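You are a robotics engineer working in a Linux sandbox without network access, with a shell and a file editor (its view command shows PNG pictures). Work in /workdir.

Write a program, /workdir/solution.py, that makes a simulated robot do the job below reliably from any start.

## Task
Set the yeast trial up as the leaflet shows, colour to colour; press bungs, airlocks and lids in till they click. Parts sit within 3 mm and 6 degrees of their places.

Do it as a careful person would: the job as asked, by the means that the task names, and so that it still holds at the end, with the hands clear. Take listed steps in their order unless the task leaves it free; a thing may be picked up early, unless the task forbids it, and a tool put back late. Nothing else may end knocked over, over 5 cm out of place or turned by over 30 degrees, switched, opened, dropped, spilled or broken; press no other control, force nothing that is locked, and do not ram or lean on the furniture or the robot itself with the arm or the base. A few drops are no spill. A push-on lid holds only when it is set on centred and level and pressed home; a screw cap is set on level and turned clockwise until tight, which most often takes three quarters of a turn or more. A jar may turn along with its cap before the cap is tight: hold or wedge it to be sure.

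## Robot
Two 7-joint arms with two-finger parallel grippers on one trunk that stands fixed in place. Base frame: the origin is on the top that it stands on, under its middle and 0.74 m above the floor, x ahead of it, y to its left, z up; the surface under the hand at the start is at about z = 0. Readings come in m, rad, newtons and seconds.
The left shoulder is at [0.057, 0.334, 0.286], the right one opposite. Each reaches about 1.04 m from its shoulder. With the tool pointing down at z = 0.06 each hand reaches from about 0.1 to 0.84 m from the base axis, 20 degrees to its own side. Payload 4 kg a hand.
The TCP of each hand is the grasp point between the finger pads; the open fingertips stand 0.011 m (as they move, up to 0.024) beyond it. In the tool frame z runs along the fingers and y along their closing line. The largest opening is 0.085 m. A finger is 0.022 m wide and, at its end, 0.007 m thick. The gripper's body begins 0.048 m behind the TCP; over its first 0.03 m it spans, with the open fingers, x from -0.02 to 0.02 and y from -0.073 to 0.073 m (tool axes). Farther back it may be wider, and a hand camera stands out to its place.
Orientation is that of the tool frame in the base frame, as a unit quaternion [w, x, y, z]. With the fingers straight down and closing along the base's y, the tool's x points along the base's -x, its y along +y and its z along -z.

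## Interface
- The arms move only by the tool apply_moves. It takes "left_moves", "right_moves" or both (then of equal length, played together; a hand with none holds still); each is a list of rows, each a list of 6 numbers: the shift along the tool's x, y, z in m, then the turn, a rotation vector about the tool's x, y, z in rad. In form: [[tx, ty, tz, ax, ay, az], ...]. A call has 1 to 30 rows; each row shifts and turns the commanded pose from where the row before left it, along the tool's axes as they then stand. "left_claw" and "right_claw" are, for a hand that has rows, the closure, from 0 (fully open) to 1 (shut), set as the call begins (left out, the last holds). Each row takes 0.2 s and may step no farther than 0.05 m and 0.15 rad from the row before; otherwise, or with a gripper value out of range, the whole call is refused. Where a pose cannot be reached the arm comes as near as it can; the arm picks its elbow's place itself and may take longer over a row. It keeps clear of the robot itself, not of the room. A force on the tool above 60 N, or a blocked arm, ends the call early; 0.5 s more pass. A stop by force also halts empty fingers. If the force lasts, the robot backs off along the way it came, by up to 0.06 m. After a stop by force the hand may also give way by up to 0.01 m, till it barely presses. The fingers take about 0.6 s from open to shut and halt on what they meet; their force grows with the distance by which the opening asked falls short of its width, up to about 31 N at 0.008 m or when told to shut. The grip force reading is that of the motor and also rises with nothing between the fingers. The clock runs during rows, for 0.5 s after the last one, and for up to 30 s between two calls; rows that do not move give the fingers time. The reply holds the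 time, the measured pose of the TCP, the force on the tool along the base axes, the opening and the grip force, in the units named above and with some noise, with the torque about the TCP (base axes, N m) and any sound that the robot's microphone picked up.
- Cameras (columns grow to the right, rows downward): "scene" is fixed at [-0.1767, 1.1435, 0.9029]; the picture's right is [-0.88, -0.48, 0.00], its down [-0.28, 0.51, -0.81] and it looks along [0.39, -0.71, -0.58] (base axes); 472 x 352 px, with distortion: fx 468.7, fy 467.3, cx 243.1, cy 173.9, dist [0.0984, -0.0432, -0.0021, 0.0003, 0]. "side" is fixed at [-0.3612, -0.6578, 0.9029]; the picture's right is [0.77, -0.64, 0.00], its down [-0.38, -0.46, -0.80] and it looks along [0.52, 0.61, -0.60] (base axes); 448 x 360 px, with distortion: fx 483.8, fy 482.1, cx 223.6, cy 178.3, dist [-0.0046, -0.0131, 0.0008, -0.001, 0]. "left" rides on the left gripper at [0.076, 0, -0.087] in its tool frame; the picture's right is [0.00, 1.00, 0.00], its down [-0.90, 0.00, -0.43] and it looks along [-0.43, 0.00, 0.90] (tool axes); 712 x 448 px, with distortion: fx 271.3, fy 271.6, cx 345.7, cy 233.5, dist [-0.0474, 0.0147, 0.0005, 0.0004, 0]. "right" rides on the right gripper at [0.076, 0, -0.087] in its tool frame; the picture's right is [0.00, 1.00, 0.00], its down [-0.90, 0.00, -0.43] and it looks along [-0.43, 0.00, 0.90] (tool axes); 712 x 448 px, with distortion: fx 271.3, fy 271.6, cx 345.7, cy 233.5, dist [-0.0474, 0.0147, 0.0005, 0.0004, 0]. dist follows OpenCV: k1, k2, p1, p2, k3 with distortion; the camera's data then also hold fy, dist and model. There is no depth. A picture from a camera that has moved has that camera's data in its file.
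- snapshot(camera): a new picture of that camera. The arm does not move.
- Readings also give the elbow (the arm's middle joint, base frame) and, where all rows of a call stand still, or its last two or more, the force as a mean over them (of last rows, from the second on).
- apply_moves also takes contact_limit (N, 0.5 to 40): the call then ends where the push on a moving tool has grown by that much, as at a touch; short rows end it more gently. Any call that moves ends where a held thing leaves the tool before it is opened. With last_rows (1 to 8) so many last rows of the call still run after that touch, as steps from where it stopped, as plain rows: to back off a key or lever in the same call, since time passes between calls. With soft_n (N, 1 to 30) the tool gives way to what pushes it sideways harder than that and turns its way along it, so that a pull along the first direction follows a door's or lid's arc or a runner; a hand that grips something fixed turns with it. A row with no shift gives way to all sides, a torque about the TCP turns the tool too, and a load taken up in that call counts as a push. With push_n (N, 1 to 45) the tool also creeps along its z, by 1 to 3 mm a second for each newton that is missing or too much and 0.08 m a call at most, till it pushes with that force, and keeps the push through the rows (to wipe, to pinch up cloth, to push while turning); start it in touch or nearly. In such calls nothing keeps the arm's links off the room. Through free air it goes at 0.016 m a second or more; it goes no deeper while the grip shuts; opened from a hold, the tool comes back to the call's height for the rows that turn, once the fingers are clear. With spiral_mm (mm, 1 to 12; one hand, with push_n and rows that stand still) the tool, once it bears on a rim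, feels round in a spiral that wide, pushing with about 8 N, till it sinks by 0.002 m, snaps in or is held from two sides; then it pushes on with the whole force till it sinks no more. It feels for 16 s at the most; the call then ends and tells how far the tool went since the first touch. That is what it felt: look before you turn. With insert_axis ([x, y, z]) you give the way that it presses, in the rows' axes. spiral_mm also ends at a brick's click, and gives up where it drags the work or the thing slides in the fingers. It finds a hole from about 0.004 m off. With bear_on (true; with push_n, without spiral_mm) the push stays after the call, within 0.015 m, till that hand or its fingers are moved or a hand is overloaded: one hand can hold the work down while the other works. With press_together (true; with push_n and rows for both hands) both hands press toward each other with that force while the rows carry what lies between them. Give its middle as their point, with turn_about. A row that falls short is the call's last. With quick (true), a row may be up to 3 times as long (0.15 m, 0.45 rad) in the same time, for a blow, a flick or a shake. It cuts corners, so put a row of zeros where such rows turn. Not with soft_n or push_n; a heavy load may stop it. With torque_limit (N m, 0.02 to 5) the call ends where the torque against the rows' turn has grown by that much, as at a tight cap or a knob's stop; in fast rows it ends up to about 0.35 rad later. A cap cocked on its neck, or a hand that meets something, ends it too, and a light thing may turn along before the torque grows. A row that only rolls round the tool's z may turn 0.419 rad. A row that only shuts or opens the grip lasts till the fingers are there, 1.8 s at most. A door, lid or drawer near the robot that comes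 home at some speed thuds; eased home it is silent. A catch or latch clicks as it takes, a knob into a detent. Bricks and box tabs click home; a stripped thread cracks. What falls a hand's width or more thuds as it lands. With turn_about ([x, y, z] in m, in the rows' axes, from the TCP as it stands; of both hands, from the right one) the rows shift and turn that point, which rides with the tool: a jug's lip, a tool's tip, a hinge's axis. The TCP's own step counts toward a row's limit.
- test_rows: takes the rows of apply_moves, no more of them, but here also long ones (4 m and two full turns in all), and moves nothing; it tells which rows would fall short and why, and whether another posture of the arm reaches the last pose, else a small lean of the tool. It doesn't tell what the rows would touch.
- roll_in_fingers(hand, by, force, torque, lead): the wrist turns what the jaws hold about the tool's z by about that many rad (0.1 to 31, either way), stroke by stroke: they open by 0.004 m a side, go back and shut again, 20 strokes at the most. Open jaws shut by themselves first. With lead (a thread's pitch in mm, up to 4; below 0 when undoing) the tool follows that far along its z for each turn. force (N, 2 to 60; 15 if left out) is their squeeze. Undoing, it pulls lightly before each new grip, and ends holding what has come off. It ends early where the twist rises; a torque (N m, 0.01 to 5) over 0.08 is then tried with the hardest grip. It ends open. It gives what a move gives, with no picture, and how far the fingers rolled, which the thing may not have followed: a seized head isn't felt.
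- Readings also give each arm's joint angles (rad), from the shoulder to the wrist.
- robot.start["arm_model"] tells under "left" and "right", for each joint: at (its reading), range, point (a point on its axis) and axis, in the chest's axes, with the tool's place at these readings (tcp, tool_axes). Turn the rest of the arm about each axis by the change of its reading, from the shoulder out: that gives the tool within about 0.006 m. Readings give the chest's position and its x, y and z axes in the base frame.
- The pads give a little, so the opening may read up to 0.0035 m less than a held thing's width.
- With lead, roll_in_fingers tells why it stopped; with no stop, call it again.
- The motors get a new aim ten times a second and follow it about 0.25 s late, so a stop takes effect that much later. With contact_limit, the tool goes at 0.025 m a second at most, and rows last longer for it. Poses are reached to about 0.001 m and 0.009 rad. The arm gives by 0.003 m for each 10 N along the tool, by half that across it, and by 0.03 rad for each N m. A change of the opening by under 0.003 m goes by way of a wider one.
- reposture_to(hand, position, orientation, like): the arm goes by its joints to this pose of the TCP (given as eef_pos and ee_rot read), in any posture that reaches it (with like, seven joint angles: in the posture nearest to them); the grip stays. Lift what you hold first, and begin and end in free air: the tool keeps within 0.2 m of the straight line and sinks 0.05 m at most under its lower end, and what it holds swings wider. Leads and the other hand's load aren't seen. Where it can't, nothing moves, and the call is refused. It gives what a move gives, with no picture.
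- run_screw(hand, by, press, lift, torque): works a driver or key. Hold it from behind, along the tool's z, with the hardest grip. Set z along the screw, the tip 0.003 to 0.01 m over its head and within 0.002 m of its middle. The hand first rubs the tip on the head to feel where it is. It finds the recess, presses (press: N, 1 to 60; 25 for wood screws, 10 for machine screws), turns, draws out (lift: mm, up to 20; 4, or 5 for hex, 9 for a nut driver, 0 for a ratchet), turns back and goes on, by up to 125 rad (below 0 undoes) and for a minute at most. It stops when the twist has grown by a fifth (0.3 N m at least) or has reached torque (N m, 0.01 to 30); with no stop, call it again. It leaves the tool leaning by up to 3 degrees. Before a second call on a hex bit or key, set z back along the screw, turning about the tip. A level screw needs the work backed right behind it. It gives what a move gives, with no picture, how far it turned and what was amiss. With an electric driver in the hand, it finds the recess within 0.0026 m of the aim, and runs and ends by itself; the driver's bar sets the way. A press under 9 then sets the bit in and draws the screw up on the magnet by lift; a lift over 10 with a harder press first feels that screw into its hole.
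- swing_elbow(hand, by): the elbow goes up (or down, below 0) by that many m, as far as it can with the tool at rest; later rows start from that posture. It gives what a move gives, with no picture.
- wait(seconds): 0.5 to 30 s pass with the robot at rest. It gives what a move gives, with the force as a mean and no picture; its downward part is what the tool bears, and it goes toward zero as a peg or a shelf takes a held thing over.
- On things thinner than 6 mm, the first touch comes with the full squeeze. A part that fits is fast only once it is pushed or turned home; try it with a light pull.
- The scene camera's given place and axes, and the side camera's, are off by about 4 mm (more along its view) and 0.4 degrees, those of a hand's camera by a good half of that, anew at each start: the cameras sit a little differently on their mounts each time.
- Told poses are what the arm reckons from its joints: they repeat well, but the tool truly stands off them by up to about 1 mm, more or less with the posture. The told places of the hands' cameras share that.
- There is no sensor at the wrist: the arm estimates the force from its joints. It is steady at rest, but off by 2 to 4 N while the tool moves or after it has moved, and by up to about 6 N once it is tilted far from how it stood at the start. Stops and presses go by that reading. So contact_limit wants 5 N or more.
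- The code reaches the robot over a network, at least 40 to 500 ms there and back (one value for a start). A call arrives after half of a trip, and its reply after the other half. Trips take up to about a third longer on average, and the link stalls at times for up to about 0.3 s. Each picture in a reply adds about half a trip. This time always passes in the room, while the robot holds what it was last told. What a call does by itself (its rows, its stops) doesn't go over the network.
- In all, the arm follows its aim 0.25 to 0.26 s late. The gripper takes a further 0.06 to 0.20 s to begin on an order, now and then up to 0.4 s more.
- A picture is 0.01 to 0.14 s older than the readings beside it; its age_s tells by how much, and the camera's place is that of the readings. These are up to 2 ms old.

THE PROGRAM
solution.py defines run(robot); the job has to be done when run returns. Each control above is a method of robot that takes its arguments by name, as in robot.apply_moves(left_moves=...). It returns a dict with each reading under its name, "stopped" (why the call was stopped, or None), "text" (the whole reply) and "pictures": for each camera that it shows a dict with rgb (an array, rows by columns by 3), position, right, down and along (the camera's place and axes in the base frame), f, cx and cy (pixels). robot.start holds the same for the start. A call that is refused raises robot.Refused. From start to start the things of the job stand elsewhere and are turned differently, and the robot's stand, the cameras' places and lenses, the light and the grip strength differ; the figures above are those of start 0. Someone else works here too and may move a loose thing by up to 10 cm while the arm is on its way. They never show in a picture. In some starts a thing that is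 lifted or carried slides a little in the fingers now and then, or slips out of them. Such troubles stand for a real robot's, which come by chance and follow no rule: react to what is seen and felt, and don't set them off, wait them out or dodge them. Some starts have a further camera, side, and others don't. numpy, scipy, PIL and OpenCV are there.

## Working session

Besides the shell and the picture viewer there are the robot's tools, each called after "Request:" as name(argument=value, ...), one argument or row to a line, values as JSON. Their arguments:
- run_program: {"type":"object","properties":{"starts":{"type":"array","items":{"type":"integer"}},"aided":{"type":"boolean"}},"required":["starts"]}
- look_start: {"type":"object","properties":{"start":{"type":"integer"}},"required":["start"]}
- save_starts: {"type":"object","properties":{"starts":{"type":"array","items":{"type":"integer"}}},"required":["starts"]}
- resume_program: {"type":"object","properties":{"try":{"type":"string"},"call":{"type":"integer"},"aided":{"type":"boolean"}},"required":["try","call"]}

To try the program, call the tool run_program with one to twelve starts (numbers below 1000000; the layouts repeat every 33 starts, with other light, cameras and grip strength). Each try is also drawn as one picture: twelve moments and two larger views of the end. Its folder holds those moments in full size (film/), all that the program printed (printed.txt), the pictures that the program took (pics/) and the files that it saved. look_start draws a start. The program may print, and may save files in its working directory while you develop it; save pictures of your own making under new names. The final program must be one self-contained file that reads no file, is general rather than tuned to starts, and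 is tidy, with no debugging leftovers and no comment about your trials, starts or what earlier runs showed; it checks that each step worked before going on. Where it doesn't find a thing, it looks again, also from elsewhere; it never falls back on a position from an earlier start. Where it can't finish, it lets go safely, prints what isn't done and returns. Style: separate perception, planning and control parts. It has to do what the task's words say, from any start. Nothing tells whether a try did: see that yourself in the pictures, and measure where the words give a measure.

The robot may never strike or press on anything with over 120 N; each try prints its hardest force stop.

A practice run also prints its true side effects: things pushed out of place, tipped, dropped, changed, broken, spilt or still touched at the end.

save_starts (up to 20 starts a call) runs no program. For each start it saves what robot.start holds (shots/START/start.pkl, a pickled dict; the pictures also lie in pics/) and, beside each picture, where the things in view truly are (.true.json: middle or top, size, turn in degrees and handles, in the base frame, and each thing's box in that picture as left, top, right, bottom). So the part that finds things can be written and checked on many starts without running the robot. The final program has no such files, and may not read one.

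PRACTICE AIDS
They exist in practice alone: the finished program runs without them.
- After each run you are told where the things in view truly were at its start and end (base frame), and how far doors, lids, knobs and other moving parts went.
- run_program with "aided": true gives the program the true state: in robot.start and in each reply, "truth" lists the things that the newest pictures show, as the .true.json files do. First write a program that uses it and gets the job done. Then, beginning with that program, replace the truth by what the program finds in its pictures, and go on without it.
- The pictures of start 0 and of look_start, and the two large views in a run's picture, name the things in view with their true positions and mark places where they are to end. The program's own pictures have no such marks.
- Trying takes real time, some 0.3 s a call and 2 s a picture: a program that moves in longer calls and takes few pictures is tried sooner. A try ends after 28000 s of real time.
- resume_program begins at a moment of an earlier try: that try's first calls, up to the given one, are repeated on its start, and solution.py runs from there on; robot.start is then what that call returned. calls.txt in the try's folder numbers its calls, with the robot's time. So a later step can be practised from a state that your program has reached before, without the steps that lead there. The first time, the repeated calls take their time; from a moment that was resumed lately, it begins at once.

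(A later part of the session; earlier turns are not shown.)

```bash
cd /workdir; wc -l src/*.py; cat src/a_geometry.py src/a2_model.py src/a3_scene.py
```

```text
   151 src/a2_model.py
    56 src/a3_scene.py
   197 src/a_geometry.py
   205 src/b1_pictures.py
   382 src/b2_finding.py
   139 src/b3_eyes.py
   128 src/c1_kinematics.py
   437 src/c2_planner.py
   225 src/d2_hands.py
   201 src/d_control.py
   233 src/e_job.py
  2354 total
"""Set up the yeast trial: bottles, bungs, airlocks, bells and lids, colour to colour.

The file has five parts: geometry and the model of the workplace, perception,
planning, control, and the job itself.  Lengths are in metres and poses are
4 x 4 matrices in the base frame.  A part's frame has its origin at the end that
points down in the finished trial, and its z axis points to the other end.
"""
import functools
import heapq
import itertools
from dataclasses import dataclass, field, replace

import cv2
import numpy as np

# =============================================================================
# Geometry
# =============================================================================

X, Y, Z = np.eye(3)
HANDS = ("left", "right")


def other_hand(hand):
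    return HANDS[1 - HANDS.index(hand)]


def norm(v):
    return np.linalg.norm(v, axis=-1)


def unit(v):
    v = np.asarray(v, float)
    return v / np.maximum(norm(v), 1e-12)[..., None]


def dot(a, b):
    return np.sum(a * b, axis=-1)


def heading(angle):
    return np.stack([np.cos(angle), np.sin(angle), np.zeros_like(angle)], axis=-1)


def frame(origin, z=Z, x=None):
    """Pose(s) with this origin and z axis, and an x axis as near to x as can be."""
    z = unit(z)
    if x is None:
        x = np.where(np.abs(z[..., :1]) < 0.9, X, Y)
    origin, z, x = np.broadcast_arrays(np.asarray(origin, float), z, x)
    x = unit(x - z * dot(x, z)[..., None])
    pose = np.zeros(origin.shape[:-1] + (4, 4))
    pose[..., :3, :] = np.stack([x, np.cross(z, x), z, origin], axis=-1)
    pose[..., 3, 3] = 1
    return pose


def invert(pose):
    return np.linalg.inv(pose)


def transform(pose, points):
    return points @ np.swapaxes(pose[..., :3, :3], -1, -2) + pose[..., None, :3, 3]


def shifted(pose, by):
    """The pose moved along the base axes."""
    out = np.array(pose)
    out[..., :3, 3] += by
    return out


def backed(pose, distance):
    """The pose drawn back along its own z axis."""
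    return shifted(pose, -distance * pose[..., :3, 2])


def turned(pose, by, about):
    """The pose turned by a rotation vector about a point, both in the base frame."""
    rotation = rotation_matrix(by)
    out = np.array(pose)
    out[..., :3, :3] = rotation @ pose[..., :3, :3]
    out[..., :3, 3] = about + (rotation @ (pose[..., :3, 3] - about)[..., None])[..., 0]
    return out


def spins(count):
    """Evenly spaced turns about the z axis."""
    return frame(np.zeros(3), Z, heading(np.arange(count) * 2 * np.pi / count))


def rotation_matrix(vector):
    angle = norm(vector)[..., None, None]
    skew = np.cross(np.eye(3), unit(vector)[..., None, :])
    return np.eye(3) + np.sin(angle) * skew + (1 - np.cos(angle)) * skew @ skew


def rotation_vector(r):
    v = 0.5 * np.stack([r[..., 2, 1] - r[..., 1, 2], r[..., 0, 2] - r[..., 2, 0],
                        r[..., 1, 0] - r[..., 0, 1]], axis=-1)
    return unit(v) * np.arctan2(norm(v), 0.5 * (np.trace(r, axis1=-2, axis2=-1) - 1))[..., None]


def separation(a, b):
    """Distance and angle between two poses."""
    turn = np.swapaxes(a[..., :3, :3], -1, -2) @ b[..., :3, :3]
    return norm(a[..., :3, 3] - b[..., :3, 3]), norm(rotation_vector(turn))


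def angle_between(a, b):
    return np.arctan2(norm(np.cross(a, b)), dot(a, b))


def motion(old, new, point):
    """The least motion that takes a point on the z axis of one pose, and that axis, to the other's."""
    start, end = (transform(pose, point[None])[0] for pose in (old, new))
    turn = unit(np.cross(old[:3, 2], new[:3, 2])) * angle_between(old[:3, 2], new[:3, 2])
    return shifted(turned(np.eye(4), turn, start), end - start)


def line(a, b, step, turn=0.14):
    """Poses on the straight way from a (left out) to b."""
    distance, angle = separation(a, b)
    count = int(max(1, np.ceil(distance / step), np.ceil(angle / turn)))
    share = np.arange(1, count + 1)[:, None] / count
    spin = rotation_vector(a[:3, :3].T @ b[:3, :3])
    poses = np.tile(a, (count, 1, 1))
    poses[:, :3, :3] = a[:3, :3] @ rotation_matrix(share * spin)
    poses[:, :3, 3] += share * (b[:3, 3] - a[:3, 3])
    return poses


@dataclass
class Solid:
    """A box, or a cylinder along its z axis, given by its middle and half sizes."""
    pose: np.ndarray
    half: tuple
    round: bool = False

    @classmethod
    def box(cls, pose, low, high):
        low, high = np.array(low), np.array(high)
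        return cls(pose @ frame((low + high) / 2), tuple((high - low) / 2))

    @classmethod
    def rod(cls, a, b, radius):
        a, b = np.asarray(a, float), np.asarray(b, float)
        return cls(frame((a + b) / 2, b - a), (radius, radius, norm(b - a) / 2), True)

    def hull(self):
        """Points on its edges, close enough together to stand for it in a picture."""
        across, along = np.linspace(-1, 1, 9), np.linspace(-1, 1, 25)
        if self.round:
            ring = heading(np.arange(16) * np.pi / 8)
            points = (ring + along[:, None, None] * Z).reshape(-1, 3)
        else:
            points = np.array([np.roll([a, b, t], k) for a in (-1, 1) for b in (-1, 1)
                               for t in across for k in range(3)])
        return transform(self.pose, points * self.half)

    def distance(self, points):
        local = np.abs((points - self.pose[:3, 3]) @ self.pose[:3, :3])
        if self.round:
            local[..., 0] = local[..., 1] = np.hypot(local[..., 0], local[..., 1])
        over = (local - self.half)[..., int(self.round):]
        return norm(np.maximum(over, 0)) + np.minimum(over.max(axis=-1), 0)

    def hides(self, eye, points):
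        """Which of the points lie behind it, seen from the eye."""
        start = (eye - self.pose[:3, 3]) @ self.pose[:3, :3]
        ways = (points - eye) @ self.pose[:3, :3] + 1e-12
        ends = np.array([(sign * np.array(self.half) - start) / ways for sign in (-1, 1)])
        enter, leave = ends.min(axis=0).max(axis=-1), ends.max(axis=0).min(axis=-1)
        if self.round:
            square = dot(ways[:, :2], ways[:, :2])
            middle = -(ways[:, :2] @ start[:2]) / square
            chord = middle ** 2 - (start[:2] @ start[:2] - self.half[0] ** 2) / square
            chord = np.sqrt(np.maximum(chord, 0))
            enter, leave = np.maximum(enter, middle - chord), np.minimum(leave, middle + chord)
        return np.maximum(enter, 0) < np.minimum(leave, 0.99)


def clearance(centres, radii, solids, enough=0.03):
    """Smallest gap between each set of spheres (..., k, 3) and the solids."""
    points = centres.reshape(-1, 3)
    radii = np.broadcast_to(radii, centres.shape[:-1]).ravel()
    gaps = np.full(len(points), enough)
    squares = dot(points, points)
    for solid in solids if len(points) else ():
        middle = solid.pose[:3, 3]
        reach = norm(np.array(solid.half)) + enough + radii
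        near = np.flatnonzero(squares - 2 * points @ middle + middle @ middle < reach ** 2)
        if len(near):
            gaps[near] = np.minimum(gaps[near], solid.distance(points[near]) - radii[near])
    return gaps.reshape(centres.shape[:-1]).min(axis=-1)


# =============================================================================
# The parts and the workplace
# =============================================================================

COLOURS = ("red", "yellow", "blue")
STEPS = ("bottle", "bung", "airlock", "bell", "lid")
CARRIERS = {"bung": "bottle", "airlock": "bung", "bell": "airlock", "lid": "airlock"}


class Shape:
    """A body of revolution.  The profile runs from the foot to the top as (height, radius,
    surface of the next stretch) in mm; a surface is "tint", "label", "clear" or "hole"."""

    def __init__(self, profile, blocks, seat, depth):
        self.heights, self.radii = np.array([row[:2] for row in profile], float).T / 1000
        self.surfaces = np.array([row[2] for row in profile[:-1]])
        self.length, self.radius = self.heights[-1], self.radii.max()
        self.long = bool(self.length > 0.05)
        self.blocks = np.array(blocks) / 1000    # cylinders around it: from, to, radius
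        self.seat = seat / 1000                  # its foot over the bottle's, once it is home
        self.depth = depth / 1000                # how far it goes into what carries it
        self.normals = unit(np.stack([np.diff(self.heights), -np.diff(self.radii)], axis=1))

    def solids(self, pose):
        return [Solid.rod(*transform(pose, np.outer([low, high], Z)), radius)
                for low, high, radius in self.blocks]

    def spheres(self, pose):
        """Spheres that fill it, and points on its rims as spheres of no size."""
        ring, rows = heading(np.arange(12) * np.pi / 6), []
        for low, high, radius in self.blocks:
            rows += [(*(radius * way + height * Z), 0) for way in ring for height in (low, high)]
            if high - low > 2 * radius:
                heights = np.linspace(low + radius, high - radius, 2 + int((high - low - 2 * radius) / (0.7 * radius)))
                rows += [(0, 0, height, radius) for height in heights]
        rows = np.array(rows)
        return np.hstack([transform(pose, rows[:, :3]), rows[:, 3:]])


SHAPES = {
    "bottle": Shape([(0, 0, "juice"), (0, 27, "juice"), (4, 28, "juice"), (40, 28.3, "label"),
                     (74.5, 28.3, "juice"), (86, 28, "clear"), (95.5, 25.3, "clear"), (103.5, 21, "clear"),
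                     (114, 16.2, "clear"), (135, 16.2, "clear"), (135, 0, "")],
                    blocks=[(0, 94, 28), (94, 108, 25), (108, 135, 16.5)], seat=0, depth=30),
    "bung": Shape([(0, 0, "tint"), (0, 10.2, "tint"), (30, 13.5, "tint"), (30, 4.3, "hole"),
                   (30, 0, "")],
                  blocks=[(0, 30, 13.5)], seat=119, depth=16),
    "airlock": Shape([(0, 0, "tint"), (0, 3.7, "tint"), (20, 3.7, "tint"), (20, 7.4, "tint"),
                      (24.5, 7.4, "tint"), (31, 15.87, "tint"), (37, 15.87, "clear"), (88, 15.87, "clear"),
                      (88, 0, "")],
                     blocks=[(0, 20, 4), (20, 27, 10), (27, 88, 16)], seat=129, depth=20),
    "bell": Shape([(0, 0, "clear"), (0, 9.8, "clear"), (36, 9.8, "clear"), (36, 0, "")],
                  blocks=[(0, 36, 10)], seat=166, depth=22),
    "lid": Shape([(0, 0, "tint"), (0, 18.8, "tint"), (13, 18.8, "tint"), (13, 0, "")],
                 blocks=[(0, 13, 19)], seat=207, depth=10),
}


@dataclass(eq=False)
class Part:
    kind: str
    colour: str
    pose: np.ndarray
    placed: str = None                           # the colour of the stack that it is fitted into
    views: list = field(default_factory=list)    # pictures that show it where it now is

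    @property
    def shape(self):
        return SHAPES[self.kind]

    @property
    def axis(self):
        return self.pose[:3, 2]

    @property
    def middle(self):
        return self.pose[:3, 3] + self.axis * self.shape.length / 2

    @property
    def top(self):
        return self.pose[:3, 3] + self.axis * self.shape.length

    @property
    def lies(self):
        return abs(self.axis[2]) < 0.6

    @property
    def leans(self):
        """Whether it neither stands nor lies level."""
        return 0.16 < abs(self.axis[2]) < 0.99

    def solids(self):
        return self.shape.solids(self.pose)


class Bench:
    """The fixed furniture, in the frame of the bottle holder: x away from the robot."""

    BOARD_TOP, HOLE_FLOOR, HOLDER_TOP = 0.012, 0.020, 0.050
    HOLE_PITCH, HOLE_RADIUS = 0.092, 0.0295
    BOARD = (-0.225, -0.43, -0.05), (0.105, 0.43, BOARD_TOP)
    TABLE = (-0.47, -0.6, -0.05), (0.33, 0.6, 0.0)

    def __init__(self, pose):
        self.pose = pose
        self.ground = Solid.box(pose, (-1, -1.5, -0.2), (0.4, 1.5, 0.0))
        self.board = Solid.box(pose, *self.BOARD)
        self.table = Solid.box(pose, *self.TABLE)
        self.holder = Solid.box(pose, (-0.046, -0.145, 0), (0.046, 0.145, self.HOLDER_TOP))
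        self.sockets = [Solid.box(pose, (0.027, y - 0.013, 0), (0.053, y + 0.013, 0.035))
                        for y in (-0.2, -0.28, -0.36)]
        leaflet = pose @ frame([0.122, 0, 0.1], [0.193, 0, 0.265], X)
        self.stand = [Solid.box(pose, (0.121, -0.237, 0.087), (0.33, 0.237, 0.104)),
                      Solid.box(pose, (0.132, 0.217, 0), (0.33, 0.233, 0.09)),
                      Solid.box(pose, (0.132, -0.233, 0), (0.33, -0.217, 0.09)),
                      Solid.box(leaflet, (-0.006, -0.237, 0.005), (0.025, 0.237, 0.345))]
        self.room = [Solid.box(pose, (0.32, -1.5, 0), (0.6, 1.5, 1.5)),         # wall
                     Solid.box(pose, (0.11, -1.5, 0.65), (0.6, -0.11, 1.5)),    # shelves on it
                     Solid.box(pose, (-0.5, -1.5, 0), (0.6, -0.605, 0.2))]      # next worktop
        self.furniture = [self.holder, *self.sockets, *self.stand]

    def solids(self):
        return [self.ground, self.board, *self.furniture, *self.room]

    def hole(self, index):
        """Pose of a bottle that stands in a hole; they count from the left."""
        return self.pose @ frame([0, (1 - index) * self.HOLE_PITCH, self.HOLE_FLOOR])

    def height(self, points):
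        """Height of the table, or the board on it, under these points."""
        return np.where(self.board.distance(points * [1, 1, 0]) < 0, self.BOARD_TOP, 0.0)

    def off_board(self, points):
        """How far these points are outside the board's edge, and the way away from it."""
        gap, ahead, left = (self.board.distance(points * [1, 1, 0] + 1e-4 * way) for way in (0 * Z, X, Y))
        return gap, unit(np.stack([ahead - gap, left - gap, 0 * gap], axis=-1))


CAMERA_POST = [Solid.rod([0, 0, 0], [0, 0, 0.055], 0.054),
               Solid.box(np.eye(4), (-0.115, -0.03, 0.05), (0.058, 0.03, 0.12)),
               Solid.rod([-0.01, 0, 0.12], [-0.2, 0, 0.75], 0.03)]

FULL_OPENING = 0.085
CAMERA_MOUNT = frame([0.0757, 0, -0.0875], [-0.4303, 0, 0.9027], Y)


def fingertip_reach(opening):
    """How far the fingertips stand beyond the TCP; the fingers close on an arc."""
    return np.sqrt(0.05715 ** 2 - (opening / 2 - 0.0051) ** 2) - 0.0322


class Scene:
    """What is known of the workplace."""

    # Until the bench is found: a layer of parts, and a leaflet and shelves all along the wall.
    UNSEEN = [Solid.box(np.eye(4), (0.08, -1, -0.1), (1, 1, 0.16)),
              Solid.box(np.eye(4), (0.46, -1.5, 0.65), (1, 0.1, 1.5)),
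              Solid.box(frame([0.44, 0, 0.1], [0.193, 0, 0.265], X), (0, -1, 0), (0.3, 1, 0.35)),
              Solid.box(np.eye(4), (0.66, -1.5, 0), (1, 1.5, 1.5))]

    def __init__(self):
        self.bench = None
        self.order = COLOURS    # of the holes, from the left
        self.parts = []
        self.ghosts = []        # solids to be kept clear of that are no known part

    def solids(self, but=()):
        if self.bench is None:
            return list(self.UNSEEN)
        return self.bench.solids() + self.ghosts + [solid for part in self.parts if part not in but
                                                    for solid in part.solids()]

    def loose(self, kind=None):
        return [part for part in self.parts if not part.placed and kind in (None, part.kind)]

    def missing(self, kind):
        """The colours of the parts of this kind whose place isn't known; bells have none."""
        known = [part.colour for part in self.parts if part.kind == kind]
        return [None] * (3 - len(known)) if kind == "bell" else [colour for colour in COLOURS if colour not in known]

    def fitted(self, kind, colour):
        return next((part for part in self.parts if (part.kind, part.placed) == (kind, colour)), None)

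    def carrier(self, kind, colour):
        """The part that this one is fitted into; None for a bottle."""
        return self.fitted(CARRIERS.get(kind), colour)

    def mouth(self, kind, colour):
        """The middle of the opening that takes this part."""
        if kind == "bottle":
            return self.bench.hole(self.order.index(colour))[:3, 3] + SHAPES[kind].depth * Z
        return self.carrier(kind, colour).top

    def seat(self, kind, colour):
        """Where this part is when the hand lets go of it."""
        return frame(self.mouth(kind, colour) - SHAPES[kind].depth * Z)

    def stack(self, point):
        """The fitted parts under a point."""
        return [part for part in self.parts if part.placed and norm((part.middle - point)[:2]) < 0.03]

    def finished_stacks(self):
        """The room that the trial takes up once it is complete."""
        return [solid for index in range(3) for shape in SHAPES.values()
                for solid in shape.solids(shifted(self.bench.hole(index), shape.seat * Z))]
```

```bash
cd /workdir; cat src/e_job.py
```

```text
# =============================================================================
# The job
# =============================================================================


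class Stuck(Exception):
    """A step can't be done."""


class Lookout:
    """Takes the hand cameras around to find things and to check on them."""

    # For the first look over the table: x and y of each eye, and the x that it looks at.
    SURVEY = {"right": [(0.28, -0.55, 0.24), (0.44, -0.46, 0.50), (0.26, -0.28, 0.2), (0.42, -0.2, 0.44),
                        (0.24, -0.05, 0.2), (0.40, 0.04, 0.40)],
              "left": [(0.28, 0.62, 0.26), (0.46, 0.56, 0.53), (0.28, 0.38, 0.22), (0.44, 0.30, 0.48),
                       (0.24, 0.15, 0.2)]}
    SURVEY_HEIGHT = 0.41
    # Where an eye may be instead, if the hand can't get there.
    DETOURS = np.array([(0, 0, 0), (0, 0, 0.05), (0.05, 0, 0.03), (-0.05, 0, 0.03), (-0.1, 0, 0.08)])

    def __init__(self, mover, eyes):
        self.mover, self.eyes, self.scene = mover, eyes, eyes.scene

    def shots_from(self, hand, sights):
        """Take a picture for each (eye, target) that the hand can get to."""
        shots = []
        for eye, target in sights:
            try:
                if self.mover.aim_camera(hand, eye + self.DETOURS, np.array(target)):
                    shots.append(self.eyes.shot(hand))
            except Setback:
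                continue
        return shots

    def views_of(self, target, offsets, hand=None):
        """Views of a point from the eyes that are this far off it."""
        hand = hand or ("left" if target[1] > 0 else "right")
        shots = self.shots_from(hand, [(target + offset, target) for offset in offsets])
        return [self.eyes.view(hand, shot) for shot in shots]

    def views_around(self, point, height=0.36, turn=0.0):
        """Views of the table around a point, from three sides."""
        return self.views_of(point * [1, 1, 0], 0.11 * heading(np.array([1.2, np.pi, -1.2]) + turn) + height * Z)

    def survey(self):
        """Find the holder, the order of its labels, and all the parts."""
        scene, views = self.scene, []
        for hand, stations in self.SURVEY.items():
            shots = self.shots_from(hand, [((x, y, self.SURVEY_HEIGHT), (aim, y, 0)) for x, y, aim in stations])
            if not shots:
                raise Stuck(f"the {hand} hand can't get a view of the table")
            self.eyes.calibrate(hand, shots)
            views += [self.eyes.view(hand, shot) for shot in shots]
        scene.bench = find_bench(views)
        for y in (0.0, 0.25, -0.25):
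            if scene.bench is None:
                views += self.views_around(np.array([0.38, y, 0]), 0.4)
                scene.bench = find_bench(views)
        if scene.bench is None:
            raise Stuck("the bottle holder isn't to be seen")
        eye, front = transform(scene.bench.pose, np.array([[-0.2, 0.06, 0.33], [-0.07, 0, 0]]))
        scene.ghosts = [Solid.box(scene.bench.pose, (-0.3, -0.6, 0), (0.3, 0.6, 0.16))]
        views += self.views_of(front, [eye - front], "left")
        scene.ghosts = []
        self.eyes.discover(views)
        scene.order = read_holder(views, scene.bench, [solid for part in scene.parts for solid in part.solids()])
        if self.lacking():
            self.search_table(views)

    def lacking(self):
        return any(self.scene.missing(kind) for kind in STEPS)

    def search_near(self, point):
        """Look for the missing parts around a point, and then all over the table."""
        views = self.views_around(point)
        self.eyes.discover(views, point, 0.25)
        if self.lacking():
            self.search_table(views)

    def search_table(self, views):
        spots = np.array([(x, y, 0) for y in (0.45, 0.15, -0.15, -0.45) for x in (0.07, -0.17)])
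        for k, spot in enumerate(transform(self.scene.bench.pose, spots)):
            nearest = sorted(views, key=lambda view: norm(view.eye - spot))[:3]
            self.eyes.discover(self.views_around(spot, 0.38, 0.5 * k) + nearest, spot, 0.45)
            if not self.lacking():
                break

    def look_at_ends(self, part):
        """See which way round a lying part is."""
        self.eyes.orient(part, self.views_of(part.middle, [sign * 0.15 * part.axis + 0.17 * Z for sign in (1, -1)]))

    def sees_fitted(self, hand, part):
        """Whether a part shows at its seat, from where the hand is or else from elsewhere."""
        if part.kind != "bell" and self.eyes.refit_stack(part, [self.eyes.view(hand)]) > 0.3:
            return True
        return any(self.eyes.refit_stack(part, self.views_of(part.top, [offset], hand)) > 0.27
                   for offset in np.array([(-0.02, 0, 0.17), (-0.1, 0.06, 0.15), (-0.1, -0.06, 0.15)]))


class Job:
    """The leaflet's steps in their order, each tried anew after a setback."""

    TRIES = 9

    def __init__(self, robot):
        self.body, self.scene = Body(robot), Scene()
        arms = {hand: Arm(robot.start, hand) for hand in HANDS}
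        self.eyes = Eyes(self.body, arms, self.scene)
        self.planner = Planner(arms, self.scene)
        self.mover = Mover(self.body, self.planner)
        self.hands = Hands(self.mover, self.eyes)
        self.lookout = Lookout(self.mover, self.eyes)

    def work(self):
        self.lookout.survey()
        self.clear_the_way()
        for kind in STEPS:
            for colour in self.order_for(kind):
                self.fit(kind, colour)

    def order_for(self, kind):
        """The middle stack first, while there is most room; so, too, a bottle that lies."""
        lying = [part.colour for part in self.scene.loose(kind) if kind == "bottle" and part.lies]
        return sorted((self.scene.order[index] for index in (1, 0, 2)), key=lambda colour: colour not in lying)

    def clear_the_way(self):
        """Move into the open those parts that would be hard to get at once the bottles stand."""
        tried = []
        for _ in range(self.TRIES):
            parts = [part for part in self.scene.loose() if tried.count((part.kind, part.colour)) < 3]
            part = next(filter(self.planner.gets_shut_in, sorted(parts, key=lambda part: part.shape.long)), None)
            if part is None:
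                break
            tried.append((part.kind, part.colour))
            self.move_aside(part)

    def move_aside(self, part, depth=2):
        """Bring a part into the open, or else what blocks it.  Tells whether a way was found."""
        transfer = self.planner.into_the_open(part)
        if transfer:
            self.attempt(part, transfer)
            return True
        blocker = self.planner.blocker(part)
        return bool(depth and blocker) and self.move_aside(blocker, depth - 1)

    def loose_part(self, kind, colour):
        """The part for this stack; of the bells, the nearest."""
        for searched in (False, True):
            parts = [part for part in self.scene.loose(kind) if part.colour in (colour, None)]
            if parts:
                return min(parts, key=lambda part: norm(part.middle - self.scene.mouth(kind, colour)))
            if not searched:
                self.lookout.search_table([])
        raise Stuck(f"the {kind} for the {colour} bottle isn't to be found")

    def fit(self, kind, colour):
        for _ in range(self.TRIES):
            if self.scene.fitted(kind, colour):
                break
            part = self.loose_part(kind, colour)
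            if kind == "bell" and part.lies:
                self.lookout.look_at_ends(part)
            transfer = self.planner.next_transfer(part, self.scene.seat(kind, colour))
            if transfer:
                self.attempt(part, transfer, colour)
                self.mend(colour)
            elif not self.move_aside(part):
                self.scene.parts.remove(part)
                self.lookout.search_near(part.middle)
        if not self.scene.fitted(kind, colour):
            raise Stuck(f"the {kind} for the {colour} bottle won't go in")

    def attempt(self, part, transfer, colour=None):
        """Carry out a transfer.  After a setback, free the hand and look again."""
        try:
            self.hands.take(part, transfer)
            if not transfer.final:
                return self.hands.set_down(part, transfer)
            self.hands.fit(part, transfer, colour)
            if not self.lookout.sees_fitted(transfer.hand, part):
                raise Setback(f"the {part.kind} doesn't show at its seat", [part])
        except Setback as setback:
            self.note(setback)
            lost = self.hands.recover(transfer.hand) + list(setback.lost)
            self.scene.parts = [other for other in self.scene.parts if other not in lost]
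            if lost:
                self.lookout.search_near(lost[0].middle)

    def open_joints(self):
        """How many of the fitted parts have popped loose and not clicked in again."""
        clicked = sum(bool(part.placed) and part.kind in Hands.PRESSES for part in self.scene.parts)
        return clicked + self.body.heard("pop") - self.body.heard("snap")

    def mend(self, colour):
        """Press home what has popped loose, from the bottom up; first in the stack last worked on."""
        for stack, kind in itertools.product((colour, colour, *COLOURS), Hands.PRESSES):
            part = self.scene.fitted(kind, stack)
            if part and self.open_joints() > 0:
                try:
                    self.hands.press_again(part)
                except Setback as setback:
                    self.note(setback)
                    for hand in set(HANDS) - self.mover.parked:
                        self.hands.recover(hand)
        if self.open_joints() > 0:
            raise Stuck("a joint has come loose and won't click in again")

    def note(self, setback):
        print(f"Trying again: {setback}.")

    def finish(self):
        """Let go of what is held, get the hands clear, and tell what is left undone."""
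        for hand in sorted(HANDS, key=lambda hand: hand in self.mover.parked):
            try:
                self.hands.recover(hand)
                if hand not in self.mover.parked:
                    self.mover.park(hand)
            except (Setback, self.body.robot.Refused) as reason:
                print(f"The {hand} hand stays where it is: {reason}.")
        undone = [f"{colour} {kind}" for kind in STEPS for colour in COLOURS if not self.scene.fitted(kind, colour)]
        if self.open_joints() > 0:
            undone.append("pressing home a joint that has popped loose")
        print("Not done: " + ", ".join(undone) if undone else "The trial is set up.")


def run(robot):
    job = Job(robot)
    try:
        job.work()
    except (Stuck, Setback, robot.Refused, ArithmeticError, LookupError, ValueError, cv2.error) as reason:
        print(f"Giving up: {reason}.")
    job.finish()
```

```bash
cd /workdir; cat src/d_control.py src/d2_hands.py
```

```text
# =============================================================================
# Control
# =============================================================================


class Setback(Exception):
    """A step did not go as planned; the caller looks again and tries anew."""

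    def __init__(self, reason, lost=()):
        super().__init__(reason)
        self.lost = lost    # the parts that are not where they were thought to be


class Body:
    """The robot's controls in terms of poses in the base frame."""

    MAX_ROWS = 30

    def __init__(self, robot):
        self.robot = robot
        self.readings = robot.start
        self.aim = {hand: self.pose(hand) for hand in HANDS}
        self.sounds = []

    def pose(self, hand):
        w, *vector = self.readings[hand + "_ee_rot"]
        pose = frame(self.readings[hand + "_eef_pos"])
        pose[:3, :3] = rotation_matrix(2 * np.arctan2(norm(vector), w) * unit(vector))
        return pose

    def joints(self, hand):
        return np.array(self.readings[hand + "_joint angles"])

    def opening(self, hand):
        return self.readings[hand + "_gripper_width"]

    def squeeze(self, hand):
        return self.readings[hand + "_gripper_force"]

    def lag(self, hand):
        """How far the hand is held up over where it was sent; the arm acts as a spring."""
        return self.pose(hand)[2, 3] - self.aim[hand][2, 3]

    def heard(self, sound):
        return self.sounds.count(sound)

    def picture(self, hand):
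        return self.robot.snapshot(camera=hand)["pictures"][hand]

    def _take(self, reply):
        self.readings = reply
        for text in reply["text"].splitlines():
            if text.startswith("heard:"):
                self.sounds += [word.strip() for word in text[len("heard:"):].split(",")]

    def track(self, hand, poses, opening=None, touch=None):
        """Run through the poses, one row each.  Tells whether the last one was reached."""
        options = {}
        if opening is not None:
            options[hand + "_claw"] = float(np.clip(1 - opening / FULL_OPENING, 0, 1))
        if touch is not None:
            options["contact_limit"] = touch
        poses = np.concatenate([line(a, b, 0.048, 0.146) for a, b in zip([self.aim[hand], *poses], poses)])
        for first in range(0, len(poses), self.MAX_ROWS):
            part = np.array([self.aim[hand], *poses[first:first + self.MAX_ROWS]])
            steps = invert(part[:-1]) @ part[1:]
            rows = np.hstack([steps[:, :3, 3], rotation_vector(steps[:, :3, :3])])
            self._take(self.robot.apply_moves(**{hand + "_moves": rows.tolist()}, **options))
            distance, angle = separation(self.pose(hand), part[-1])
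            if self.readings["stopped"] or distance > 0.012 or angle > 0.06:
                self.aim[hand] = self.pose(hand)
                return False
            self.aim[hand] = part[-1]
        return True

    def move(self, hand, goal, step=0.04, opening=None, touch=None):
        return self.track(hand, line(self.aim[hand], goal, step), opening, touch)

    def shift(self, hand, by, step=0.04, touch=None):
        return self.move(hand, shifted(self.aim[hand], by), step, touch=touch)

    def correct(self, hand, goal, step=0.02, touch=None):
        """Move by what separates the measured pose from the goal, which cancels sag."""
        return self.move(hand, goal @ invert(self.pose(hand)) @ self.aim[hand], step, touch=touch)

    def relax(self, hand):
        if self.lag(hand) > 0.0025:
            self.shift(hand, self.lag(hand) * Z)

    def grip(self, hand, opening):
        self.track(hand, [self.aim[hand]], opening)
        return self.opening(hand)

    def reposture(self, hand, pose, q):
        turn = cv2.Rodrigues(pose[:3, :3])[0].ravel()
        quaternion = np.append(np.cos(norm(turn) / 2), np.sin(norm(turn) / 2) * unit(turn))
        self._take(self.robot.reposture_to(hand=hand, position=pose[:3, 3].tolist(),
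                                           orientation=quaternion.tolist(), like=q.tolist()))
        arrived = not self.readings["stopped"] and separation(self.pose(hand), pose)[0] < 0.01
        self.aim[hand] = pose if arrived else self.pose(hand)
        return arrived


class Mover:
    """Takes the hands from place to place, one at a time, around everything known."""

    def __init__(self, body, planner):
        self.body, self.planner = body, planner
        self.loads = {}    # hand: the part that it holds, and that part's pose on the tool
        self.parked = set()

    def spheres(self, hand, opening=None):
        """What rides on the tool, with the fingers as they are and as they are about to be."""
        spheres = [HAND_SPHERES, finger_spheres(self.body.opening(hand))]
        if opening is not None:
            spheres.append(finger_spheres(opening))
        if hand in self.loads:
            part, pose = self.loads[hand]
            spheres.append(part.shape.spheres(pose))
        return np.vstack(spheres)

    def surroundings(self, hand, but=()):
        held = [part for part, _ in self.loads.values()]
        return self.planner.surroundings(hand, (*held, *but), self.body.joints(other_hand(hand)))

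    def engage(self, hand):
        """Get the other arm out of this one's way."""
        if other_hand(hand) not in self.parked:
            self.park(other_hand(hand))
        self.parked.discard(hand)

    def park(self, hand):
        self.travel(hand, self.planner.parking(hand)[0])
        self.parked.add(hand)

    def travel(self, hand, goal, opening=None):
        """Go to the goal by rows where the arm then keeps a good posture, else by its joints."""
        body, planner, arm = self.body, self.planner, self.planner.arms[hand]
        solids, spheres, q = self.surroundings(hand), self.spheres(hand, opening), body.joints(hand)
        chain = planner.route(hand, q, goal, spheres, solids)
        if chain is None:
            raise Setback("found no clear way")

        def require(arrived):
            if not arrived:
                raise Setback("the arm was stopped on its way")
        rows = []
        for (here, posture), (pose, next_posture) in itertools.pairwise([(body.aim[hand], q), *chain]):
            line_up = planner.joint_line(hand, posture, next_posture, 0.04)
            poses = [*arm.forward(line_up)[0][1:-1], pose]
            passed = arm.follow(q, poses)
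            least = min(0.015, planner.gap(hand, line_up, spheres, solids).min() - 0.004)
            if (passed is not None and arm.alike(passed[-1], next_posture)
                    and planner.arm_gap(hand, passed, solids).min() > least):
                rows, q = rows + poses, passed[-1]
                continue
            require(not rows or body.track(hand, rows))
            swing = planner.joint_line(hand, body.joints(hand), next_posture, 0.015)
            if rows and planner.gap(hand, swing, spheres, solids).min() < least:
                require(self.swing(hand, here, posture))
            require(self.swing(hand, pose, next_posture))
            rows, q = [], body.joints(hand)
        if rows or opening is not None:
            require(body.track(hand, rows or [goal], opening))

    def swing(self, hand, pose, posture, halvings=2):
        """Go by the joints; in halves, if the whole way is refused.  Tells whether it arrived."""
        try:
            return self.body.reposture(hand, pose, posture)
        except self.body.robot.Refused:
            half = (self.body.joints(hand) + posture) / 2
            ends = (self.planner.arms[hand].forward(half)[0][0], half), (pose, posture)
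            return halvings > 0 and all(self.swing(hand, *end, halvings - 1) for end in ends)

    def steady(self, hand, goal):
        """Work the measured pose onto the goal, against friction in the joints."""
        for _ in range(4):
            distance, angle = separation(self.body.pose(hand), goal)
            if distance < 0.0004 and angle < 0.012:
                break
            self.body.correct(hand, goal)

    def withdraw(self, hand):
        """If the hand is close to something, draw it back or up, whichever leads into the open."""
        pose, spheres, solids = self.body.aim[hand], self.spheres(hand), self.surroundings(hand)
        if self.planner.hand_gap(hand, pose, spheres, solids) < 0.015:
            distances = (0.01, 0.025, 0.045, 0.07)
            ways = [np.array([shifted(pose, distance * way) for distance in distances]) for way in (Z, -pose[:3, 2])]
            self.body.track(hand, max(ways[::1 if hand in self.loads else -1],
                                      key=lambda way: self.planner.hand_gap(hand, way, spheres, solids, 0.005).sum()))

    def aim_camera(self, hand, eyes, target):
        """Bring the hand's camera to one of the eyes, facing the target.  Tells whether it could."""
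        self.engage(hand)
        pose = self.planner.viewpoint(hand, self.body.joints(hand), eyes, target,
                                      self.spheres(hand, FULL_OPENING), self.surroundings(hand))
        if pose is not None:
            self.travel(hand, pose, FULL_OPENING)
        return pose is not None


class Hands:
    """The skills: taking a part, fitting it and setting it down, each under the hand's camera."""

    # For each kind that clicks: how far the arm may give way under the press, and its steps.
    PRESSES = {"bung": (0.008, 0.002), "airlock": (0.005, 0.0008), "lid": (0.013, 0.0015)}
    # Aims to try, along the fingers and across them, when a part comes down on the rim.
    OFFSETS = np.array([(0, 0), (0, 0), (1.3, 0), (-1.3, 0), (0, 1.2), (0, -1.2)]) / 1000
    EMPTY = 0.0035    # the fingers shut farther than this on nothing only

    def __init__(self, mover, eyes):
        self.mover, self.eyes = mover, eyes
        self.body, self.planner, self.scene = mover.body, mover.planner, eyes.scene

    def _go(self, hand, goal, step=0.03, touch=None):
        if not self.body.move(hand, goal, step, touch=touch):
            self._check_grip(hand)
            raise Setback("the hand was stopped")

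    def _check_grip(self, hand, doubt=False):
        """Make sure that the part is still held; if the grip has gone slack, shut it anew."""
        if hand in self.mover.loads:
            if doubt or self.body.squeeze(hand) < 3:
                self.body.grip(hand, 0)
            if self.body.opening(hand) < self.EMPTY:
                raise Setback("the part has slipped out")

    # ---- taking

    def take(self, part, transfer):
        hand, body, middle = transfer.hand, self.body, part.shape.length / 2 * Z
        opening = self.planner.widest_opening(hand, part, transfer.take, transfer.span)
        planned, tool = part.pose, transfer.take
        self.mover.engage(hand)
        self.mover.travel(hand, backed(tool, Planner.HOVER), opening)
        for back in (0.035, 0.012):
            view = self.eyes.view(hand)
            gone = self.eyes.vanished(view, [part]) + ([] if self.eyes.refit(part, view) else [part])
            if gone:
                raise Setback("a part has been moved", gone)
            tool = motion(planned, part.pose, middle) @ transfer.take
            if separation(tool, transfer.take)[0] > 0.008 or angle_between(planned[:3, 2], part.axis) > 0.2:
                raise Setback("the part lies otherwise than was planned for")
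            self._go(hand, backed(tool, back), 0.02 if back > 0.02 else 0.008, None if back > 0.02 else 10)
        if not body.correct(hand, tool, 0.004, touch=10):
            raise Setback("the fingers met something", [part])
        width = body.grip(hand, 0)
        if not transfer.width - 0.006 < width < transfer.span + 0.004:
            body.grip(hand, opening)
            raise Setback("the fingers missed the part", [part])
        held = invert(body.pose(hand)) @ tool @ transfer.held
        held[1] = transfer.held[1]    # the pads centre the part
        held = frame(held[:3, 3], held[:3, 2])
        self.mover.loads[hand] = part, held
        if not body.track(hand, self.planner.way_out(hand, part, body.pose(hand) @ held, body.aim[hand], width)):
            self._check_grip(hand)
            raise Setback("the part won't lift")
        self._look_in_hand(hand)

    def _look_in_hand(self, hand):
        """Check that the part is still held and measure how.  Gives the view."""
        self._check_grip(hand)
        part, held = self.mover.loads[hand]
        view = self.eyes.view(hand)
        held, rating = self.eyes.in_hand(part, view, held)
        self._check_grip(hand, doubt=rating < 0.3)
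        self.mover.loads[hand] = part, held
        part.pose = view.tool @ held
        view.occluders += part.solids()
        return view

    def _tool_for(self, hand, goal, planned):
        """The tool pose near the planned one that brings the held part to the goal."""
        return motion(planned @ self.mover.loads[hand][1], goal, np.zeros(3)) @ planned

    def _let_go(self, hand, stack=()):
        """Open the fingers and draw them off the part."""
        body = self.body
        part, held = self.mover.loads.pop(hand)
        part.pose, part.views = body.pose(hand) @ held, []
        opening = self.planner.widest_opening(hand, part, body.pose(hand), body.opening(hand) + 0.001, stack)
        body.grip(hand, opening)
        if not body.track(hand, [backed(body.aim[hand], back) for back in (0.01, 0.025, 0.05, 0.075)]):
            raise Setback("the hand was stopped as it drew back")

    # ---- setting down

    def set_down(self, part, transfer):
        hand, body = transfer.hand, self.body
        tool = self._tool_for(hand, transfer.goal, transfer.leave)
        self.mover.travel(hand, self.planner.way_out(hand, part, transfer.goal, tool, transfer.width)[-1])
        gone = self.eyes.vanished(self._look_in_hand(hand), [part])
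        if gone:
            raise Setback("a part has been moved", gone)
        tool = self._tool_for(hand, transfer.goal, transfer.leave)
        way = self.planner.way_out(hand, part, transfer.goal, tool, transfer.width)
        if not body.track(hand, way[::-1]):
            raise Setback("the hand was stopped")
        body.correct(hand, shifted(tool, -0.0005 * Z), 0.0015, touch=6)
        self._check_grip(hand)
        self._let_go(hand)
        if not self.eyes.refit(part, self.eyes.view(hand)):
            raise Setback("the part didn't stay where it was put", [part])

    # ---- fitting

    def fit(self, part, transfer, colour):
        hand, body, scene = transfer.hand, self.body, self.scene
        shape = part.shape
        above = shifted(self._tool_for(hand, scene.seat(part.kind, colour), transfer.leave), (shape.depth + 0.035) * Z)
        self.mover.travel(hand, above)
        views = [self._look_in_hand(hand)]
        aside = self.planner.step_aside(hand, above, self.mover.spheres(hand), self.mover.surroundings(hand))
        if aside is not None:
            self._go(hand, aside)
            views.append(self._look_in_hand(hand))
        for miss in self.OFFSETS:
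            mouth = self._find_mouth(part, colour, views)
            seat = frame(mouth - shape.depth * Z)
            self._go(hand, shifted(self._tool_for(hand, seat, transfer.leave), (shape.depth + 0.018) * Z))
            views = views[:2] + [self._look_in_hand(hand)]
            mouth = self._find_mouth(part, colour, views)
            across = unit(transfer.leave[:3, 1] * [1, 1, 0])
            seat = frame(mouth - shape.depth * Z + miss[0] * np.cross(across, Z) + miss[1] * across)
            home = self._tool_for(hand, seat, transfer.leave)
            if self.planner.finger_gap(hand, home, transfer.width, scene.stack(mouth)) < 0.0003:
                raise Setback(f"the {part.kind} has slid too far into the fingers")
            if self._insert(hand, part, home):
                break
            self._go(hand, shifted(self._tool_for(hand, seat, transfer.leave), (shape.depth + 0.035) * Z), 0.01)
            views = [self._look_in_hand(hand)]
        else:
            if part.kind == "lid":    # then it is most likely upside down
                self.mover.loads[hand] = part, flipped(part.kind, self.mover.loads[hand][1])
            raise Setback(f"the {part.kind} won't go in")
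        self._let_go(hand, scene.stack(mouth))
        part.pose, part.placed = frame(mouth * [1, 1, 0] + (Bench.HOLE_FLOOR + shape.seat) * Z), colour

    def _find_mouth(self, part, colour, views):
        scene = self.scene
        if part.kind == "bottle":
            holder = self.eyes.refit_holder(views, [])
            return transform(holder @ invert(scene.bench.pose), scene.mouth(part.kind, colour)[None])[0]
        carrier = scene.carrier(part.kind, colour)
        self.eyes.refit_stack(carrier, views)
        return carrier.top

    def _insert(self, hand, part, home):
        """Lower the held part till the tool is at home, and press.  Tells whether it went in."""
        body, depth = self.body, part.shape.depth

        def height():
            self._check_grip(hand)
            return body.pose(hand)[2, 3] - home[2, 3]

        def lower(to, step, touch=None):
            body.shift(hand, (to - height()) * Z, step, touch)
            return height() < to + 0.0025
        self._go(hand, shifted(home, (depth + 0.004) * Z), 0.006)
        self._check_grip(hand)
        self.mover.steady(hand, shifted(home, (depth + 0.004) * Z))
        clicks = body.heard("snap")
        went_in = lower(depth - 0.0045, 0.002) and lower(0.003 * (part.kind != "bell"), 0.003, 9)
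        if went_in and part.kind == "bottle":
            body.shift(hand, -0.006 * Z, 0.001, touch=6)
        if part.kind in self.PRESSES and height() < 0.007:
            if part.kind == "airlock":    # a hard grip would lever the bung out of the bottle
                body.grip(hand, body.opening(hand) - 0.0032)
            went_in = self._press(hand, part.kind, clicks)
        body.relax(hand)
        return went_in

    def _press(self, hand, kind, clicks):
        """Push down, step by step, till one more click is heard.  Tells whether it was."""
        body, (limit, step) = self.body, self.PRESSES[kind]
        for _ in range(int((limit + 0.007) / step)):
            if body.heard("snap") > clicks or body.lag(hand) > limit:
                break
            body.shift(hand, -step * Z)
        return body.heard("snap") > clicks

    def press_again(self, part):
        """Pinch a fitted part and press it.  Tells whether it clicked."""
        body, clicks = self.body, self.body.heard("snap")
        hand, tool, opening = self.planner.pinch(part)
        if hand is None:
            raise Setback(f"found no way to get at the {part.kind}")
        self.mover.engage(hand)
        self.mover.travel(hand, backed(tool, Planner.HOVER), opening)
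        planned = part.pose
        self.eyes.refit_stack(part, [self.eyes.view(hand)])
        tool = shifted(tool, (part.pose - planned)[:3, 3] * [1, 1, 0])
        self._go(hand, tool, 0.015)
        body.grip(hand, 2 * part.shape.radius - 0.004)
        clicked = self._press(hand, part.kind, clicks)
        body.relax(hand)
        body.grip(hand, opening)
        self._go(hand, backed(body.aim[hand], 0.075), 0.02)
        return clicked

    # ---- after a setback

    def recover(self, hand):
        """Free the hand and draw it back.  Gives the parts whose place is no longer known."""
        body = self.body
        if hand not in self.mover.loads:
            self.mover.withdraw(hand)
            return []
        part = self.mover.loads[hand][0]
        if body.opening(hand) > self.EMPTY:
            for _ in range(2):
                try:
                    self.mover.withdraw(hand)
                    transfer = self.planner.unload(hand, *self.mover.loads[hand], body.opening(hand))
                    if transfer:
                        self.set_down(part, transfer)
                        return []
                except Setback:
                    if hand not in self.mover.loads or body.opening(hand) < self.EMPTY:
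                        break
        if hand in self.mover.loads:
            part.pose = body.pose(hand) @ self.mover.loads.pop(hand)[1]
            body.grip(hand, 0.05)
        return [part]
```

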